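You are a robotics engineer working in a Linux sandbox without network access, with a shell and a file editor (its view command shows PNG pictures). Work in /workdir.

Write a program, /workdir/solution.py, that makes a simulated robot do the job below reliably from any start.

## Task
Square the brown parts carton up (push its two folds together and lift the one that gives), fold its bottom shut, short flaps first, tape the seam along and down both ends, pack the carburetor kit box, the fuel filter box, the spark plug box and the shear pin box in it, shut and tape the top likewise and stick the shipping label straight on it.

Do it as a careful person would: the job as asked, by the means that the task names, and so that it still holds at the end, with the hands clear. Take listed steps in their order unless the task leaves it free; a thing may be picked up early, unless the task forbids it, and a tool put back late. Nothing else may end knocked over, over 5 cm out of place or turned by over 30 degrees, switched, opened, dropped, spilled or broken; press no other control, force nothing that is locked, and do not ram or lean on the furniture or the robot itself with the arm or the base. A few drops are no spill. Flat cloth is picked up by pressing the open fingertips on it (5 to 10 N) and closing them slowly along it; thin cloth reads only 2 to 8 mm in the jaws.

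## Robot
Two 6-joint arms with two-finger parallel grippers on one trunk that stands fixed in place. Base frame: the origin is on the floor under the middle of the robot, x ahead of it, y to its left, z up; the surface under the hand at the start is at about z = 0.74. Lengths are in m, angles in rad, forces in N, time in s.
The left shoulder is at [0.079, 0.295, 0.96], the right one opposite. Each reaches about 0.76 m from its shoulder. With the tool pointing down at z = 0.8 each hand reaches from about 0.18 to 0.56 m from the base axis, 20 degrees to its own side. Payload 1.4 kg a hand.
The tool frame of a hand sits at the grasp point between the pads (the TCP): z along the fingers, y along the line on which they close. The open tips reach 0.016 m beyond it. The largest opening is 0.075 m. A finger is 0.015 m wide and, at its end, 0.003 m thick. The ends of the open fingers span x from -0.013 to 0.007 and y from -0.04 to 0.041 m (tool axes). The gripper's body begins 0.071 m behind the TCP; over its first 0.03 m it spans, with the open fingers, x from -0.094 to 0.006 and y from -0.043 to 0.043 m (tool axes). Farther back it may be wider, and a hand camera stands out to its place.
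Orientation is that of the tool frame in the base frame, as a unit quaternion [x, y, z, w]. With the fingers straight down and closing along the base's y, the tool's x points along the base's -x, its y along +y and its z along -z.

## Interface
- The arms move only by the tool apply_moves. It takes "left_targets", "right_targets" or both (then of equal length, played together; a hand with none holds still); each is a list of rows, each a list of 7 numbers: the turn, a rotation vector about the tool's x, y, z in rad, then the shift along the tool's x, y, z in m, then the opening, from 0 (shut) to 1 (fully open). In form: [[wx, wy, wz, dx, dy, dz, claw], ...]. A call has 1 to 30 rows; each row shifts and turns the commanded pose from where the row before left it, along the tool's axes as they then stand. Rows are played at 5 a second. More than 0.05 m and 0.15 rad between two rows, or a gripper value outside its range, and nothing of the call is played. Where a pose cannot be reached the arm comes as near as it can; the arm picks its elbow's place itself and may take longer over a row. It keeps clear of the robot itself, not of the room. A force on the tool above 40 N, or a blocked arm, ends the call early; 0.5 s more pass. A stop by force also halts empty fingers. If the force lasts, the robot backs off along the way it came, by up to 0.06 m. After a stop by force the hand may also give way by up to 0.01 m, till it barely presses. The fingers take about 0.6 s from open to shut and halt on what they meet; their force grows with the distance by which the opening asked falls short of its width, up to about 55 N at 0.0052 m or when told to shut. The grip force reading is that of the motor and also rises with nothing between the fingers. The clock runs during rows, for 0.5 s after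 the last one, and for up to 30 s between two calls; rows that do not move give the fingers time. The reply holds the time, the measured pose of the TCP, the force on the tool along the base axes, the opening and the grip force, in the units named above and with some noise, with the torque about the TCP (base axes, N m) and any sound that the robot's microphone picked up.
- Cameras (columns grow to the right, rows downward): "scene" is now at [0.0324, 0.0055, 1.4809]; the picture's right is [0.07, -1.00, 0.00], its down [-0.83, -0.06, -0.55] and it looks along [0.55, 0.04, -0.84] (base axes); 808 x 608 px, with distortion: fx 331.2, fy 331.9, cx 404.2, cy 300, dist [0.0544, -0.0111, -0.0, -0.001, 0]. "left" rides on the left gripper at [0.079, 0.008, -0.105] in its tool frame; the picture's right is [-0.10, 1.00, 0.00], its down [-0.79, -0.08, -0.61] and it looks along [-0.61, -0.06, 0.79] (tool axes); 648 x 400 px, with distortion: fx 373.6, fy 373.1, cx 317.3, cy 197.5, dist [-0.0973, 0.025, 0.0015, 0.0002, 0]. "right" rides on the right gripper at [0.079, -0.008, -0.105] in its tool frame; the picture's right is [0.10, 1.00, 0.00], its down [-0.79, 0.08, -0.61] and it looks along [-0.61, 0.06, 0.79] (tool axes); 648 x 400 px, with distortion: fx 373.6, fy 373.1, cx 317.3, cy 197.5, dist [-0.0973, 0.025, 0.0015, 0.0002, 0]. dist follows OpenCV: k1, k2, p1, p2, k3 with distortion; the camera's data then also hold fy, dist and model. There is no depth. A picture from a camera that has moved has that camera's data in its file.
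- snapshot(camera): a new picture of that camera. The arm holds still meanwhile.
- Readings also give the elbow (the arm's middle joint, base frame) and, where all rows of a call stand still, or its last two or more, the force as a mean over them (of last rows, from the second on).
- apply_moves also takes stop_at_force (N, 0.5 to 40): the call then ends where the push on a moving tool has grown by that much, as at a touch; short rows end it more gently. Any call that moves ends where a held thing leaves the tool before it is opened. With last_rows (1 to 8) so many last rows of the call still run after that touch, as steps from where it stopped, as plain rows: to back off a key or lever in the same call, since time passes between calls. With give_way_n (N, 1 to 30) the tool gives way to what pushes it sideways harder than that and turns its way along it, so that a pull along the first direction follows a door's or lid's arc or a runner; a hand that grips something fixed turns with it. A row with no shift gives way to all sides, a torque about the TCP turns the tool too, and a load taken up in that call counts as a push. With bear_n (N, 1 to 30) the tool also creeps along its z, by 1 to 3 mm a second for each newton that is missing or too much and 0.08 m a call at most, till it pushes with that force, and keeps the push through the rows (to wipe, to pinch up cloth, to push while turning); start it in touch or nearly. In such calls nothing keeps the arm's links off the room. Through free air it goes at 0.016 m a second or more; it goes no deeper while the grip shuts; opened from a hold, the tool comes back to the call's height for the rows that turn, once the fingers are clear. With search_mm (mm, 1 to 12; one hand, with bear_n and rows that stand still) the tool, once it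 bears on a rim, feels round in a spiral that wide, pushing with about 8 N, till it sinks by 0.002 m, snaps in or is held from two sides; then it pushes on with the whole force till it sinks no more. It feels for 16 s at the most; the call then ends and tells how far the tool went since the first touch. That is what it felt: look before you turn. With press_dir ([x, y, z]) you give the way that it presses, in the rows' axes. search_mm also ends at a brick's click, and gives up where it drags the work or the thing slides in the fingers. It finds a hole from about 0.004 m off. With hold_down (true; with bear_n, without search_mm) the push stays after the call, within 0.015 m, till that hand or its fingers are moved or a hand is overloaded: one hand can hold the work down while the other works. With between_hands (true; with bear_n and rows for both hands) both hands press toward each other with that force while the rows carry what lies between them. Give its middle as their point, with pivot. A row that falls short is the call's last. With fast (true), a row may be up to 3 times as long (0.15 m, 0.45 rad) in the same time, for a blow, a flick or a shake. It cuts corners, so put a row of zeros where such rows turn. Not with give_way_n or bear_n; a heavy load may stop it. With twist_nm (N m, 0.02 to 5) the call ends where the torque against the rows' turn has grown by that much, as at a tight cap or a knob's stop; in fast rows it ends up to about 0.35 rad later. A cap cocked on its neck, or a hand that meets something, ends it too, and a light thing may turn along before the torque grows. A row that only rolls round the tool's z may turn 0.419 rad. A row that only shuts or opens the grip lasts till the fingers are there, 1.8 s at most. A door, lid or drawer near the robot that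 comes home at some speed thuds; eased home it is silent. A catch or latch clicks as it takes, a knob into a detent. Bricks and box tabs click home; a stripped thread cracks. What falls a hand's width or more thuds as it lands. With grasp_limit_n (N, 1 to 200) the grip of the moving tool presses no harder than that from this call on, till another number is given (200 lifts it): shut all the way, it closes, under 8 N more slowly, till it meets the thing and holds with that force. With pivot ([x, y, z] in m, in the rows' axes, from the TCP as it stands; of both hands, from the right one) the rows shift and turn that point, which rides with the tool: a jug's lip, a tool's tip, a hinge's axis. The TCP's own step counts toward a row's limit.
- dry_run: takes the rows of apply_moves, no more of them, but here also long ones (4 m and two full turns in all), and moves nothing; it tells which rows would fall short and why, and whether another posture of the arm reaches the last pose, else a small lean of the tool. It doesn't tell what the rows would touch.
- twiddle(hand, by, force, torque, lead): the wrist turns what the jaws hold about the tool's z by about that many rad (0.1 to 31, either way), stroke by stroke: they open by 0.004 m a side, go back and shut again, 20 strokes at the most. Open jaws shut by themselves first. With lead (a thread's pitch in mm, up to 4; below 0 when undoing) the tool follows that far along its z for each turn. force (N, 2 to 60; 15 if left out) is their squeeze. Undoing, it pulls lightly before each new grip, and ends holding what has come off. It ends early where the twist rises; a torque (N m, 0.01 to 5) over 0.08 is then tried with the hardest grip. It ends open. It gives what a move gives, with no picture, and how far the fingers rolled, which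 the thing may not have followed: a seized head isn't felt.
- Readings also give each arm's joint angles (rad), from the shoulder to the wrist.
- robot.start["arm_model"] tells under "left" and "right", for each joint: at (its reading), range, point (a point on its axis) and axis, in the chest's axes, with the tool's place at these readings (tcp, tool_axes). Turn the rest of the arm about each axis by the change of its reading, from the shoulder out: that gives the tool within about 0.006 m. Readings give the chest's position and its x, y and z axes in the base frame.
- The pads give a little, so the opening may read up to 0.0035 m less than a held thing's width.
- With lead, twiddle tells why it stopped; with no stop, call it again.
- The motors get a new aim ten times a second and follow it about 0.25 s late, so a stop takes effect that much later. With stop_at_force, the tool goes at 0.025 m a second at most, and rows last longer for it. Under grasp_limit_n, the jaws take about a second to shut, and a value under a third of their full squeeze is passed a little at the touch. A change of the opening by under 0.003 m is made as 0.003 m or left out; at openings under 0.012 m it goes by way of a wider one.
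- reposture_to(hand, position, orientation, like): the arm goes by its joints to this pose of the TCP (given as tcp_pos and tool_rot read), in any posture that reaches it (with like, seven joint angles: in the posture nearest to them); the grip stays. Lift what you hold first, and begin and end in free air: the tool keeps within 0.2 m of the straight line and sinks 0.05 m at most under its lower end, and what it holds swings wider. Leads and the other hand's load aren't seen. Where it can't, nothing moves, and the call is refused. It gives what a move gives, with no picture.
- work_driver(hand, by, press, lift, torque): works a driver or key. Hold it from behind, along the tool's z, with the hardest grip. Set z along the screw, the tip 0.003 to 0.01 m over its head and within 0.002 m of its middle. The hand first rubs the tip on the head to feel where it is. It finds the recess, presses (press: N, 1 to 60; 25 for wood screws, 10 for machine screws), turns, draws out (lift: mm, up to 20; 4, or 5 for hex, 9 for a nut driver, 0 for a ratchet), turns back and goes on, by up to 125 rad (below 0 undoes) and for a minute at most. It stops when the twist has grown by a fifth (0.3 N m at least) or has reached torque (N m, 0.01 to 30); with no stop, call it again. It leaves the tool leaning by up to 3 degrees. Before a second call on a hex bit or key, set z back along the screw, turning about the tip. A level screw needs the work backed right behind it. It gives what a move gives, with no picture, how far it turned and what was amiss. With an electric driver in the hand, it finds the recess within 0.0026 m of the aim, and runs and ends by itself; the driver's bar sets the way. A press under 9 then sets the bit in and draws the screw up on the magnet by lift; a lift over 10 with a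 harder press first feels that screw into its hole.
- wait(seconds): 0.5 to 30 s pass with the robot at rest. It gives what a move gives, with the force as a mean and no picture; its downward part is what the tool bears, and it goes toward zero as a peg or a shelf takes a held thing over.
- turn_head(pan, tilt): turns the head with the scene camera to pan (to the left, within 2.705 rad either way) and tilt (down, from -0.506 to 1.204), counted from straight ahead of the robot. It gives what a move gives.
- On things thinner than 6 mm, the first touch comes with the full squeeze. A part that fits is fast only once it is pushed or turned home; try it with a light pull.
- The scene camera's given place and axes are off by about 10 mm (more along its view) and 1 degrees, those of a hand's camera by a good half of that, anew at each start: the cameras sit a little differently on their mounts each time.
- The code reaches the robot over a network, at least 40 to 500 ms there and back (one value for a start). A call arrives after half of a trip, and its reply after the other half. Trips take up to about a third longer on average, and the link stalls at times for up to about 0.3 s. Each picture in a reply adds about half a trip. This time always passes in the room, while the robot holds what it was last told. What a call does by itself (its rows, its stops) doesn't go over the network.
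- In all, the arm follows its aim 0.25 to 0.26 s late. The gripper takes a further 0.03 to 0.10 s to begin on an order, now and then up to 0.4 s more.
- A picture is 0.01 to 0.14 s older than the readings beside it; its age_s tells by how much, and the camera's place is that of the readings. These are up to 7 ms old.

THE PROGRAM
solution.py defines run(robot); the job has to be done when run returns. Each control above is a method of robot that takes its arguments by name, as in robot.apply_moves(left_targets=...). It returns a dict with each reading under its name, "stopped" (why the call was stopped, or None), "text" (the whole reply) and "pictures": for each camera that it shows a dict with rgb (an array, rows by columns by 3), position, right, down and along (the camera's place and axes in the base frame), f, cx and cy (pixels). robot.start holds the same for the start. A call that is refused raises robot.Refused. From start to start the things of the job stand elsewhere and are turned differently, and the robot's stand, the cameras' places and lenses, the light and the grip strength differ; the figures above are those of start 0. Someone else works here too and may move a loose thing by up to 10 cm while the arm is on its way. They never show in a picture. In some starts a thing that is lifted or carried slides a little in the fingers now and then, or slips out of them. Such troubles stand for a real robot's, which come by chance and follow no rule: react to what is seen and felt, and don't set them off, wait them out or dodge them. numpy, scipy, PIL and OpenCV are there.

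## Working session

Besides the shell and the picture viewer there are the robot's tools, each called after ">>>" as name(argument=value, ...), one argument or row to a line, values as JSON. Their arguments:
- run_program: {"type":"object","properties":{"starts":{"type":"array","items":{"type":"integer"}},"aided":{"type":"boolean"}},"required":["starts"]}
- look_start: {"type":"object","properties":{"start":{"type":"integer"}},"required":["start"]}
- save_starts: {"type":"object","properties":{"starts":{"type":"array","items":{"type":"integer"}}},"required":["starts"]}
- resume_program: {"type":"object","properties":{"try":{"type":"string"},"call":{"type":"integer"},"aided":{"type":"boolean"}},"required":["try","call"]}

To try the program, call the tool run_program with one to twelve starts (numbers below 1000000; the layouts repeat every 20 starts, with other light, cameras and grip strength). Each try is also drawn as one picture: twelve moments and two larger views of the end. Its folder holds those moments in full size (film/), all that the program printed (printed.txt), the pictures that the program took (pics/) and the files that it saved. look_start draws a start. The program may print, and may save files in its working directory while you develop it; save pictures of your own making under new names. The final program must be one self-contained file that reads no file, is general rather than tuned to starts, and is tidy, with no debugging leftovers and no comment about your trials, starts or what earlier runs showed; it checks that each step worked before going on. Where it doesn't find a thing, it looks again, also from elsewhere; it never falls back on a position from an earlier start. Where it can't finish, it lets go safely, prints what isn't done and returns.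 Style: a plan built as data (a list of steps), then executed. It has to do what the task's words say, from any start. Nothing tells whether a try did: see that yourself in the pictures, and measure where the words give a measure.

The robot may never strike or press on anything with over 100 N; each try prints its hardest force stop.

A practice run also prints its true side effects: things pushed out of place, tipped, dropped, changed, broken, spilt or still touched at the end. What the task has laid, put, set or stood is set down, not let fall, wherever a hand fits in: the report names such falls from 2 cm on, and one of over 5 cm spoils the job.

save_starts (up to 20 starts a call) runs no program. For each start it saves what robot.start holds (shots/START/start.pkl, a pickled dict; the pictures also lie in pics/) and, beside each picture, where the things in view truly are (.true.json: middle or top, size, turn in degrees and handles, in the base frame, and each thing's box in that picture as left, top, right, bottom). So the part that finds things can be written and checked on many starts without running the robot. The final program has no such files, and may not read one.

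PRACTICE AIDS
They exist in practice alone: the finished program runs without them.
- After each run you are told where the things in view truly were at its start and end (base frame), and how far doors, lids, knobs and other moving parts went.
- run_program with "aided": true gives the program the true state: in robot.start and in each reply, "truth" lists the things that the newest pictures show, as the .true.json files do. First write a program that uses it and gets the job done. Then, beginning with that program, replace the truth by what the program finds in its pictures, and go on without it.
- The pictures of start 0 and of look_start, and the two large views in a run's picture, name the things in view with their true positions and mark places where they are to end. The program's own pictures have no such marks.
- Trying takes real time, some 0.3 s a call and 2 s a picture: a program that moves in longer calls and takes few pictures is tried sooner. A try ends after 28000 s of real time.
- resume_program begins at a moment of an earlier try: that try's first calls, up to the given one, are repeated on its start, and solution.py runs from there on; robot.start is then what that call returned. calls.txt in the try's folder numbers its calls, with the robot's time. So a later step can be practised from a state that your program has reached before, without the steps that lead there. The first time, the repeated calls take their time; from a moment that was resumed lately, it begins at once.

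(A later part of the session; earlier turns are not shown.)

View /workdir/pics/ends.png

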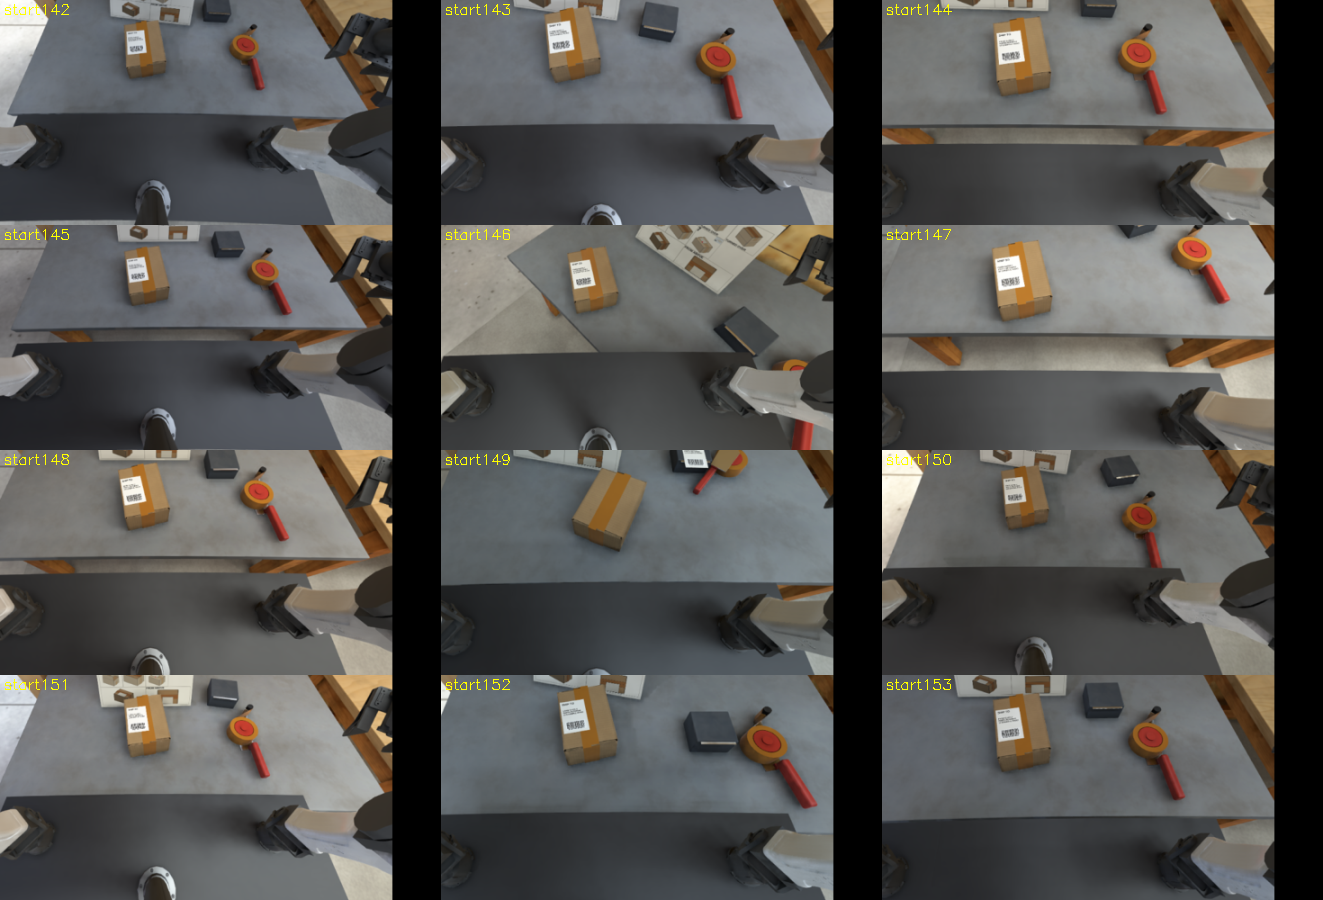

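View /workdir/runs/119_start149/film.png

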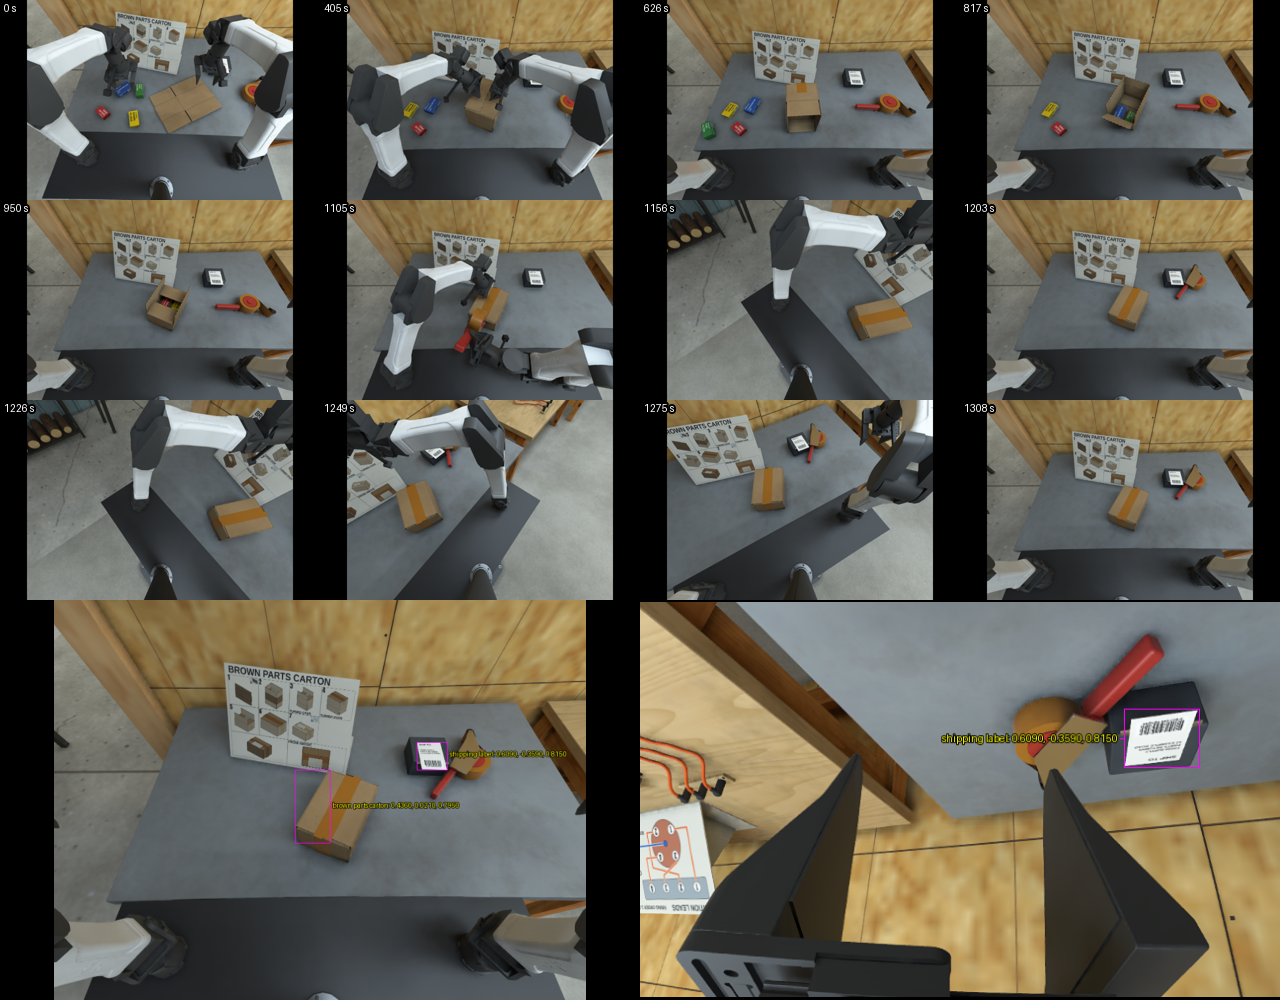

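```bash
cd /workdir; cat src/90_plan.py; cat src/66_tape.py
```

```text
# ---------------------------------------------------------------------------------------------
# The plan
# ---------------------------------------------------------------------------------------------

@dataclass
class Step:
    """After trouble in a step, the job is taken up again `back` steps earlier."""
    what: str
    do: callable
    arguments: tuple = ()
    back: int = 0


def shutting(end, *bends):
    return [Step(f'fold the short {end} flaps', fold_short_flaps, (bends,)),
            Step(f'fold the long {end} flaps', fold_long_flaps, back=1)]


def taping(end):
    return [Step(f'turn the tape gun round for the {end}', turn_gun),
            Step(f'take the tape gun for the {end}', take_gun, back=1),
            Step(f'tape the {end}', tape, back=2),
            Step('lay the tape gun down', put_gun),
            Step(f'check the {end} tape', check_tape, back=4)]


PLAN = [
    Step('look round', survey),
    Step('move the boxes out of the way', clear_work_area),
    Step('raise a flap of the flat carton', raise_flap),
    Step('take the carton by that flap', pinch_flap, back=1),
    Step('square the carton', unfold, back=2),
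    Step('stand it bottom up', stand_up, back=3),
    *shutting('bottom', 140, 140),
    *taping('bottom'),
    Step('bring the carton to the middle', shift_carton, ('turning',)),
    Step('tip it on its end', quarter_turn, (1,)),
    Step('tip it upright', quarter_turn, (2,)),
    Step('bring it back for packing', shift_carton, ('working',)),
    Step('spread the near top flap', spread_near_flap),
    *[Step(f'pack the {box.name}', pack, (number,)) for number, box in enumerate(boxes())],
    *shutting('top', 128, 138),
    *taping('top'),
    Step('put the tape gun back', return_gun),
    Step('turn the carton for the label', shift_carton, ('labelling',)),
    Step('take the label', take_label),
    Step('lay the label on the carton', lay_label, back=1),
    Step('press the label on', press_label),
]
ATTEMPTS = 5
TROUBLES = (Trouble, ValueError, IndexError, cv2.error)     # the last three come of pictures that make no sense


def withdraw(job, arm):
    """Stop pushing and lift a hand off the work."""
    if arm.load and arm.opening < .01:
        arm.load = arm.put_back = None
    here = arm.here()
    lifted = [arm.ease(here.shifted(Z * rise), .1) for rise in (.03, .08)]
    job.body.go(arm, here, *[goal for goal in lifted if leeway(goal.joints(arm.side)) > 0], step=.02)
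    job.body.reset_aim(arm)


def set_aside(job, arm):
    if arm.put_back:
        arm.put_back()
    job.park(arm)


def let_go(job):
    """Set down what the hands hold and take them out of the way; tells whether that worked."""
    for _ in range(ATTEMPTS):
        troubles = []
        for action in (withdraw, set_aside):
            for arm in sorted(job.body.arms, key=lambda arm: bool(arm.put_back)):
                try:
                    action(job, arm)
                except TROUBLES as trouble:
                    troubles.append(trouble)
                    print(f'While letting go: {trouble}.')
        if not troubles:
            return True
    return False


def carry_out(job, number, troubles):
    """Do a step; returns the number of the next one, or None if the job cannot go on."""
    step = PLAN[number]
    try:
        step.do(job, *step.arguments)
        return number + 1
    except TROUBLES as trouble:
        print(f'Trying to {step.what}: {trouble}.')
        DEV.trouble(trouble)  #DEV
    troubles[number] += 1
    if let_go(job) and troubles[number] < ATTEMPTS:
        return number - step.back
    if job.label_grip:
        job.body.right.put_back = partial(return_label, job)
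        let_go(job)
    print('Not done:', '; '.join(step.what for step in PLAN[number:]) + '.')
    return None


def run(robot):
    job, troubles, number = Job(Body(robot)), Counter(), 0
    while number is not None and number < len(PLAN):
        number = carry_out(job, number, troubles)
    if number is not None:
        print('The carton is packed, taped and labelled.')
# ---------------------------------------------------------------------------------------------
# The tape gun
# ---------------------------------------------------------------------------------------------

@dataclass
class GunGrip:
    """A grip on the gun's handle: the fingertips' place and the hand's axes, in the gun's axes."""
    tip: np.ndarray
    turn: np.ndarray

    def own(self, point):
        """A point of the gun in the tool frame."""
        return (point - self.tip) @ self.turn + TIP

    def drooped(self, angle):
        """The grip after the gun's head has sunk by this angle about the fingertips."""
        return replace(self, turn=spin(Y, -angle) @ self.turn)

    def goal(self, roller, axes, grip=0, **more):
        return Goal(roller, axes @ self.turn, grip, at=self.own(Gun.ROLLER), **more)

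    def lying(self, gun, rise=0., grip=0, **more):
        return self.goal(gun.point(Gun.ROLLER + Z * rise), spin(Z, gun.bearing), grip, **more)

    def ease(self, arm, gun, blocks=()):
        return min(arm.comfort(self.lying(gun, rise, 1), blocks) for rise in (0, .07))

    def load(self):
        balls = np.r_[ball_row(-.05 * X, .05 * X, .016, 5), ball_row(vec(.18, -.02, 0), Gun.ROLLER, .024, 3),
                      [[*(Gun.ROLL + .03 * level(angle)), .028] for angle in range(0, 360, 60)]]
        return Load(np.c_[self.own(balls[:, :3]), balls[:, 3]], Gun.WEIGHT, self.own(Gun.BALANCE))


# The gun can be reached as it lies only with the first grip, and can tape only with the second.
TURNING_GRIP = GunGrip(vec(0, 0, -.022), tool(0, 0))
TAPING_GRIP = GunGrip(vec(.046, 0, -.022), tool(0, 8, 180))


def see_gun(job):
    """Correct the gun's place by the right hand's camera."""
    body, gun = job.body, job.gun
    body.wait(.5)
    seen = replace(gun)
    fit = seen.refine(body.look(body.right))
    note('gun seen', (seen.place - gun.place) @ spin(Z, gun.bearing), float(seen.bearing - gun.bearing), round(fit.cover * 100), round(fit.spill * 100))  #DEV
    if fit.cover - fit.spill < .65 or size(seen.place - gun.place) > .045 or abs(seen.bearing - gun.bearing) > 15:
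        job.doubt(gun)
    else:
        gun.place, gun.bearing = seen.place, seen.bearing


def held_red(body):
    """The pixels of the right hand's camera that show the gun's red parts."""
    view = body.look(body.right)
    redness = balanced(view)[..., 1:].prod(2) * (tinted(view, PALE_RED) > 0)
    return redness > .4 * np.percentile(redness, 99)


def grip_gun(job, hold):
    """Take the gun by its handle and lift it off the table."""
    body, gun, right = job.body, job.gun, job.body.right
    job.find(gun)
    sighted = replace(gun)
    job.travel(right, hold.lying(gun, .07, 1))
    see_gun(job)
    body.go(right, hold.lying(gun, .055, 1), hold.lying(gun, .03, 1))
    body.go(right, hold.lying(gun, 0, 1), step=.012)
    body.set_grip(right, 0, grasp_limit_n=200)
    if not .015 < right.opening < .027:
        raise Trouble('the handle of the tape gun is not between the fingers')
    before = held_red(body)
    right.load, right.put_back = hold.load(), partial(lay_gun, job, hold, replace(gun))
    if job.gun_home is None:
        job.gun_home, job.gun_sighted = replace(gun), sighted
    body.go(right, hold.lying(gun, .01), hold.lying(gun, .045), right.ease(hold.lying(gun, .11)), step=.015)
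    after = held_red(body)
    note('gun', DEV.gun_error(right, hold), round(100 * (before & after).sum() / (before | after).sum()))  #DEV
    if (before & after).sum() < .8 * (before | after).sum():
        raise Trouble('the tape gun has turned in the fingers')


def lay_gun(job, hold, spot):
    """Lay the gun down at a spot and take the hand away."""
    body, right = job.body, job.body.right
    body.travel(right, hold.lying(spot, .11), job.blocks(job.gun))
    body.go(right, hold.lying(spot, .045), step=.015)
    body.go(right, hold.lying(spot, .01), hold.lying(spot, -.002, bearing_load=False), step=.008)
    here = right.here()
    body.release(right, .8)
    job.gun.place, job.gun.bearing = spot.place, spot.bearing
    body.go(right, here.shifted(Z * .02), right.ease(here.shifted(Z * .09)))
    job.park(right)


def turning_spot(job):
    """A free spot near its own where the gun, turned crosswise, can be taken with either grip."""
    home, right = job.gun_home, job.body.right
    blocks = job.blocks(job.gun) + [upright(job.poses['working'][0], 0, .3, .36, .01)]
    spots = []
    for ahead in np.arange(-.14, .03, .02):
        for aside in np.arange(-.16, .05, .02):
            for bearing in home.bearing + np.arange(-150, -70, 10):
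                roll = home.point(Gun.ROLL + vec(ahead, aside, 0))
                spots.append(Gun(roll - spin(Z, bearing) @ Gun.ROLL, bearing))

    def merit(spot):
        room = min(job.table.inset(np.array([spot.place, spot.middle])) - .02,
                   *(spot.block().floor_gap(block) for block in blocks))
        if room < 0:
            return room - 1
        reach = min(hold.ease(right, spot, blocks) for hold in (TURNING_GRIP, TAPING_GRIP))
        return min(reach, 10 * room, .3) - .3 * size(spot.middle - home.middle)

    return max(spots, key=merit)


def turn_gun(job):
    """Lay the gun so that it can be taken for taping, unless it lies so already."""
    job.find(job.gun)
    if job.gun_spot and TAPING_GRIP.ease(job.body.right, job.gun) > 0:
        return
    grip_gun(job, TURNING_GRIP)
    job.gun_spot = job.gun_spot or turning_spot(job)
    lay_gun(job, TURNING_GRIP, job.gun_spot)


def return_gun(job):
    grip_gun(job, TURNING_GRIP)
    lay_gun(job, TURNING_GRIP, job.gun_home)
    job.find(job.gun)
    now, before = job.gun, job.gun_sighted
    if size(now.block().middle - before.block().middle) > .032 or abs(now.bearing - before.bearing) > 15:
        raise Trouble('the tape gun is not back in its place')


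class Taping:
    """One run of the gun's roller: up the far end, along the seam and down the near end.

    The roller's place is counted along, across and up from the middle of the carton's upper face.
    `lean` is how far the handle leans toward the robot. Tape is heard to rip off the roll wherever
    it takes, and to snap where it is cut.
    """
    END, RADIUS = Carton.LENGTH / 2 + Carton.BOARD, .013
    WALL, START, FINISH = END + RADIUS, -.049, -.052
    SIDESTEP = .006     # once it presses, the roller runs this much to the right of where it was seen

    def __init__(self, job):
        self.job, self.body, self.carton = job, job.body, job.carton
        self.grip = TAPING_GRIP
        self.bias = vec(0, -.004, -.016)    # what the roller's place reads too much
        self.trim = NOTHING                 # added to the commands, to make up for the joints' friction
        self.hold = None                    # the left hand's goal
        self.body.sounds = []

    def roller(self):
        offset = self.body.right.point(self.grip.own(Gun.ROLLER)) - self.carton.point(0, 0, 0)
        return offset @ spin(Z, self.carton.bearing) - self.bias

    def touching(self, axis, value):
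        """The roller touches the carton, so along this axis its place is known."""
        self.bias = self.bias + axis * (self.roller() @ axis - value)

    def goal(self, along, up, lean, ahead=0., down=0.):
        carton = self.carton
        return self.grip.goal(carton.point(*(self.bias + self.trim + (along, 0, up))),
                              spin(Z, carton.bearing) @ spin(Y, -lean) @ np.c_[-Z, X, -Y],
                              push=carton.along * ahead - Z * down)

    def roll(self, along, up, lean, ahead=0., down=0., step=.008):
        """Move the roller while it pushes; the left hand pushes back."""
        free = vec(0, 1, down == 0)
        self.trim = self.trim * free
        goals = {self.body.right: [self.goal(along, up, lean, ahead, down)]}
        if self.hold:
            goals[self.body.left] = [replace(self.hold, push=self.hold.push - self.carton.along * ahead * .7)]
        self.body.move(goals, step=step)
        self.trim = (self.trim + (vec(0, 0, up) - self.roller()) * free * (0, .7, .5)).clip(-.02, .02)
        note('roller', self.roller(), DEV.true_roller(self), self.trim[1:])  #DEV

    def straddle(self):
        """The open left hand presses both long flaps shut, near the end that is taped last.

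        Its fingers then close in toward the seam, where they have more leverage.
        """
        body, carton = self.body, self.carton
        press = Goal(carton.point(-.07, 0, 0), tool(carton.bearing, 38), 1)
        gaping = Z * .06 * cos(min(90, *carton.flaps[2:]))
        self.job.travel(body.left, press.shifted(Z * .09))
        body.go(body.left, press.shifted(gaping), press.shifted(.4 * gaping, push=-8 * Z),
                press.shifted(.2 * gaping, push=-11 * Z), step=.012)
        for grip in np.linspace(.9, .45, 6):
            centring = (300 * at_height(press.place - body.left.point(), 0)).clip(-2.5, 2.5)
            body.go(body.left, *[replace(press, grip=grip, push=centring - 12 * Z)] * 2, step=.012)
        self.hold = replace(press, grip=grip, push=-12 * Z)
        note('straddle', (body.left.point() - press.place) @ spin(Z, carton.bearing))  #DEV
        seen, self.job.view = replace(carton, flaps=np.full(4, 90.)), body.look()
        if seen.find(self.job.view, clutter=self.job.clutter).quality > .85 and size(seen.place - carton.place) < .022:
            note('shifted', (seen.place - carton.place) @ spin(Z, carton.bearing), float(seen.bearing - carton.bearing))  #DEV
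            carton.place, carton.bearing = seen.place, seen.bearing

    def sight(self):
        """Bring the gun behind the carton, and see from the head how it truly hangs in the fingers."""
        body, right, carton = self.body, self.body.right, self.carton
        body.travel(right, self.goal(self.WALL + .035, .05, 5), self.job.blocks(self.job.gun))
        body.wait(.5)
        view, background = body.look(), binary_dilation(tinted(self.job.view, PALE_GUN_COLOURS) > 0)
        evidence = np.maximum(tinted(view, RED), np.minimum(tinted(view, PALE_GUN_COLOURS), ~background))

        def shape(values):
            grip, shift = self.grip.drooped(values[0]), spin(Z, carton.bearing) @ (Y * values[1] - self.bias)
            return [right.point(NOTHING) + shift + grip.own(solid) @ right.turn().T
                    for solid in (Gun.HANDLE, Gun.REEL, Gun.LOOSE_TAPE)]

        fit = Fit(view, evidence, shape, [(droop, 0) for droop in (0, -6, 6, 12, 20)], (3, .006), hidden(view))
        droop, aside = fit.values
        note('sight', float(droop), float(aside), round(fit.cover * 100), round(fit.spill * 100), round(fit.seen * 100), self.roller(), DEV.true_roller(self))  #DEV
        if abs(droop) > 13 or abs(aside) > .025:
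            raise Trouble('the tape gun has turned in the fingers')
        self.grip = self.grip.drooped(droop)
        self.bias = self.bias - Y * (aside - self.SIDESTEP)

    def meet_far_end(self, up):
        self.roll(self.WALL + .03, up + .008, 2, step=.02)
        for along in np.arange(self.WALL + .005, self.WALL - .07, -.012):
            self.roll(along, up, 2)
            if self.roller()[0] - along > .016:
                return True
        return False

    def start(self):
        """Press the roller against the far end till the tape takes there; returns the force that it took.

        If the roller is too low, the gun's frame meets the carton's edge first.
        """
        for up in (self.START, self.START + .012):
            if self.meet_far_end(up):
                for force, rise in zip((7, 7, 7.5, 8, 8.5), np.linspace(.004, .012, 5)):
                    self.touching(X, self.WALL)
                    self.roll(self.WALL, up + rise, 2, -force)
                    if self.body.sounds[-1:] == ['rip']:
                        self.body.sounds = []
                        return force
        self.roll(self.WALL + .035, up, 2)
        self.roll(self.WALL + .035, .06, 5, step=.02)
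        raise Trouble('the tape does not take on the far end')

    def far_end(self, force):
        self.touching(X, self.WALL)
        up = self.roller()[2]
        while self.roller()[0] > self.WALL - .02:
            up += .01 if up < -.02 else .005
            if up > .045:
                raise Trouble('the roller does not get over the far edge of the carton')
            push = np.interp(self.roller()[2], (-.013, -.005), (force, 3))
            self.roll(self.WALL, up, np.interp(up, (-.03, .03), (2, 10)), -push)
        if 'rip' not in self.body.sounds:
            raise Trouble('the tape does not run up the far end')
        if self.roller()[0] < .07:      # it has sprung so far that the tape would get a gap
            self.roll(.09, self.RADIUS + .01, 10)
        self.roll(min(self.roller()[0], .095), self.RADIUS, 12, 0, 7)
        if abs(self.roller()[2] - self.RADIUS) > .018:
            raise Trouble('the roller is not on top of the carton')
        self.touching(Z, self.RADIUS)
        note('bias', self.bias)  #DEV

    def seam(self):
        body, carton = self.body, self.carton
        for along in (.07, .045, .02):
            if along < self.roller()[0]:
                self.roll(along, self.RADIUS, 13, -1, 7)
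        here, self.hold = body.left.here(), None
        body.go(body.left, here, *[here.shifted(spin(Z, carton.bearing) @ step) for step in (
            vec(-.02, 0, .015), vec(-.05, 0, .03), vec(-.06, .05, .05), vec(-.03, .18, .06))], step=.015)
        for along, lean in ((-.01, 14), (-.04, 19), (-.065, 32), (-.085, 48)):
            self.roll(along, self.RADIUS, lean, -1, 7)

    def near_edge(self):
        """The left hand braces the carton while the roller drops over its near edge."""
        body, carton = self.body, self.carton
        brace = Goal(carton.point(.045, .022, 0), tool(carton.bearing - 42, 29, -30), 0)
        body.go(body.left, body.left.ease(brace.shifted(carton.across * .08 + Z * .07)), brace.shifted(Z * .025))
        self.hold = replace(brace, push=-9 * Z)
        body.go(body.left, brace, self.hold, step=.012)
        self.bias = self.bias - .003 * Y
        self.roll(-.095, self.RADIUS, 48, 0, 6)
        self.touching(Z, self.RADIUS)
        along = self.roller()[0]
        while self.roller()[2] > self.RADIUS - .006 and along > -.17:
            along -= .005
            self.roll(along, self.RADIUS, 48, 0, np.interp(along, (-.118, -.106), (3.5, 6)))
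        for _ in range(4):
            self.roll(min(-self.WALL, self.roller()[0]), -.018, 48)
            if self.roller()[2] < -.013:
                return
        raise Trouble('the roller does not get down over the near edge of the carton')

    def near_end(self):
        """Roll down the near end, and bring the blade in to cut the tape."""
        body, rips = self.body, self.body.sounds.count('rip')
        for up, lean, force in ((-.018, 48, 3), *((up, 48, 7) for up in (-.018, -.03, -.042, self.FINISH)),
                                *((self.FINISH, lean, 5) for lean in (40, 32, 24))):
            if 'snap' not in body.sounds:
                self.roll(-self.WALL, up, lean, force)
        depth = self.roller()[2]
        self.roll(-self.WALL - .03, -.045, 30)
        here, self.hold = body.left.here(), None
        body.go(body.left, here, body.left.ease(here.shifted(self.carton.across * .06 + Z * .06)), step=.02)
        self.job.park(body.left)
        self.roll(-self.WALL - .035, .06, 22, step=.02)
        if body.sounds.count('rip') == rips or depth > -.035:
            raise Trouble('the tape does not run in one piece down the near end')


def take_gun(job):
    keep_in_place(job, 'working', .018, (-3, 8))
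    grip_gun(job, TAPING_GRIP)


def tape(job):
    run = Taping(job)
    run.straddle()
    run.sight()
    run.far_end(run.start())
    job.body.look()  #DEV
    run.seam()
    job.body.look()  #DEV
    run.near_edge()
    run.near_end()
    job.body.look()  #DEV


def put_gun(job):
    if job.body.right.load:
        lay_gun(job, TAPING_GRIP, job.gun_spot)


def check_tape(job):
    carton = job.see_carton([90] * 4)
    if not carton.shows_tape(job.view, np.linspace(-.085, .085, 10), carton.point(0, 0, -.003)[2]).all():
        raise Trouble('the tape does not run all along the seam')
```

```bash
cd /workdir; cat src/60_job.py
```

```text
# ---------------------------------------------------------------------------------------------
# The scene
# ---------------------------------------------------------------------------------------------

PARK = {side: Goal(vec(.26, side * .5, 1.03), tool(side * 30, 25), 1) for side in (1, -1)}
SURVEY = [(.24, -.26, .92, 80, 65, 95), (.48, -.28, .97, 50, 15, -50), (.41, -.12, .94, 10, 60, -110),
          (.38, -.36, .94, 10, 70, -20), (.37, -.17, .92, 10, 70, 15), (.28, .10, .91, 15, 70, 55),
          (.42, -.04, .95, -35, 70, -60), (.49, -.01, 1.04, 85, 60, 85)]
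LOOKOUTS = [(0, 1.), (-.5, 1.15), (.5, 1.15), (-.9, 1.15), (.9, 1.15)]      # the head's pan and tilt
UNSEEN = [upright(vec(.55, 0), 0, .6, 1.4, .09), upright(vec(.75, 0), 0, .3, 1.4, .4)]
POSES = {'working': (vec(.41, -.04, TABLE), -26), 'turning': (vec(.42, 0, TABLE), 0),
         'labelling': (vec(.44, .04, TABLE), 10)}


class Job:
    """What is known about the things on the table."""

    def __init__(self, body):
        self.body = body
        self.flat, self.carton = FlatCarton(), None
        self.gun, self.label, self.boxes = Gun(), Label(), boxes()
        self.gun_home = self.gun_sighted = None     # the gun's own place, as the hand and as the head saw it
        self.gun_spot = self.label_grip = self.leaflet = self.table = self.view = None
        self.poses = POSES          # the carton's places and bearings
        self.clutter = False        # the brown pixels of the leaflet, as the head sees it
        self.flaps_begun = False    # after a failed attempt, the short flaps are creased one by one
        self.doubted = NOTHING      # where a thing last seemed to have been moved from

    def blocks(self, *without):
        """Blocks that fill the things which a hand must keep clear of."""
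        things = [self.carton or self.flat, self.gun, *(box for box in self.boxes if not box.packed)]
        blocks = [thing.block() for thing in things if thing.place is not None and thing not in without]
        if self.label.place is not None and self.label not in without:
            blocks += [self.label.feeder(), self.label.block()]
        return blocks + [self.leaflet or UNSEEN[1]]

    def travel(self, arm, goal, *without):
        self.body.travel(arm, goal, self.blocks(*without))

    def park(self, *arms):
        for arm in arms or self.body.arms:
            if size(arm.point() - PARK[arm.side].place) > .02:
                holds_label = arm is self.body.right and self.label_grip
                self.travel(arm, replace(PARK[arm.side], grip=0 if holds_label else 1))
            self.body.reset_aim(arm)

    def find(self, *things):
        """Find things with the head's camera; if need be, to the sides and past a stretched arm."""
        body, missing = self.body, list(things)
        for attempt, (pan, tilt) in enumerate(LOOKOUTS):
            if attempt:
                body.call('turn_head', pan=pan, tilt=tilt)
            if abs(pan) > .5:
                arm = body.left if pan > 0 else body.right
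                self.travel(arm, Goal(vec(.57, 0, 1.14), tool(-arm.side * 30, 85)))
            view = self.view = body.look()
            if abs(pan) > .5:
                self.park(arm)
            for thing in list(missing):
                fit = thing.find(view, [self.gun.block()] if thing in self.boxes and self.gun.place is not None else [])
                note('find', thing.name, fit and (thing.place, float(thing.bearing), round(fit.quality * 100), round(fit.seen * 100)))  #DEV
                if fit:
                    missing.remove(thing)
            if not missing:
                break
        if attempt:
            body.call('turn_head', pan=0, tilt=1.)
        if missing:
            raise Trouble(f'the {missing[0].name} is not to be seen')

    def confirm(self, thing):
        """Look past the waiting hands whether a thing that was just found still shows where it did."""
        views = self.view, self.body.look()
        near = covered(views[1], [thing.block().grown(.06)]) & ~hidden(views[0]) & ~hidden(views[1])
        before, now = map(thing.evidence, views)
        changed = sum((near & (a > .5) & ~binary_dilation(b > -.5, iterations=3)).sum()
                      for a, b in ((before, now), (now, before)))
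        note('confirm', thing.name, int(changed))  #DEV
        if changed > 350:
            self.doubt(thing)

    def doubt(self, thing):
        """A thing seems to have been moved. If it was just found again where it seemed so before, it was not."""
        if size(thing.place - self.doubted) > .005:
            self.doubted = thing.place
            raise Trouble(f'the {thing.name} is not where it was')

    def see_carton(self, flaps=None, blocks=()):
        """Find the standing carton, whose flaps should be at these angles and which the blocks partly hide."""
        carton = self.carton
        if flaps is not None:
            carton.flaps = np.array(flaps, float)
        self.view = self.body.look()
        fit = carton.find(self.view, blocks if self.body.right.load else [self.gun.block(), *blocks], self.clutter)
        note('carton', carton.place[:2], float(carton.bearing), float(carton.shear), carton.flaps, round(fit.quality * 100), DEV.carton_error(carton))  #DEV
        if fit.quality < .85:
            raise Trouble('the carton does not stand as it should')
        return carton


def fitted_poses(table, label, right):
    """The carton's poses, moved sideways till it is well on the table and the gun and hand clear the label's feeder."""
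    def shifted(name, room, turn=0):
        place, bearing = POSES[name]
        poses = [(place + Y * shift, bearing + turn * shift) for shift in np.arange(-.04, .061, .01)]
        return max(poses, key=lambda pose: min(.03, room(*pose)) - .05 * size(pose[0] - place)
                   + min(.03, table.inset(upright(*pose, .25, .16, 0).corners())))

    def gun_room(place, bearing):
        zones = upright(place, bearing, .24, .17, .1), upright(place + level(bearing) * .13, bearing, .1, .07, .1)
        return min(zone.floor_gap(label.feeder()) for zone in zones)

    def hand_room(height, pitch, place, bearing):
        hand = arm_balls(right.side, palm(right, at_height(place, height), bearing, pitch).joints(right.side), WIDEST)
        return min(label.feeder().gap(hand), label.block().gap(hand)) - .005

    return {'working': shifted('working', gun_room, 80), 'turning': shifted('turning', partial(hand_room, .8, -17)),
            'labelling': shifted('labelling', partial(hand_room, .82, 16))}


def survey(job):
    """Look round with all cameras, calibrate them and the arms, and find everything."""
    body, views = job.body, []
    for arm in body.arms:
        body.travel(arm, PARK[arm.side], UNSEEN)
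    for pan, tilt in ((.4, .9), (-.4, .9), (0, .7), (0, 1.)):
        body.call('turn_head', pan=pan, tilt=tilt)
        views.append(body.look())
    for arm in body.arms:
        for x, y, z, bearing, tilt, roll in SURVEY:
            flip = -arm.side
            body.travel(arm, Goal(vec(x, flip * y, z), tool(flip * bearing, tilt, flip * roll)), UNSEEN)
            body.wait(.5)
            views.append(body.look(arm))
        body.travel(arm, PARK[arm.side], UNSEEN)
    calibration = Calibration(views)
    body.calibrate(calibration.result())
    for view in views:
        view.place, view.axes = view.pose(body.errors[view.side])
    body.casts[0] = colour_cast([view for view in views if not view.side])
    job.leaflet = find_leaflet(calibration.points[calibration.sure_marks()])
    job.find(job.gun, job.flat, job.label, *job.boxes)
    things = [block.grown(.01) for block in job.blocks()[:-1]]
    for arm in body.arms:
        body.casts[arm.side] = colour_cast([view for view in views if view.side == arm.side], things)
    view, flat = body.look(), job.flat.block()
    brown = (tinted(view, BROWN) > 0) & ~hidden(view, [flat.grown(.015)])
    job.table = find_table(view, things)
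    note('table', job.table.middle - job.table.axes[:, 0] * .375, heading(job.table.axes[:, 0]))  #DEV
    job.poses = fitted_poses(job.table, job.label, body.right)
    job.clutter = binary_dilation(brown & hidden(view, [job.leaflet or UNSEEN[1]]))
```

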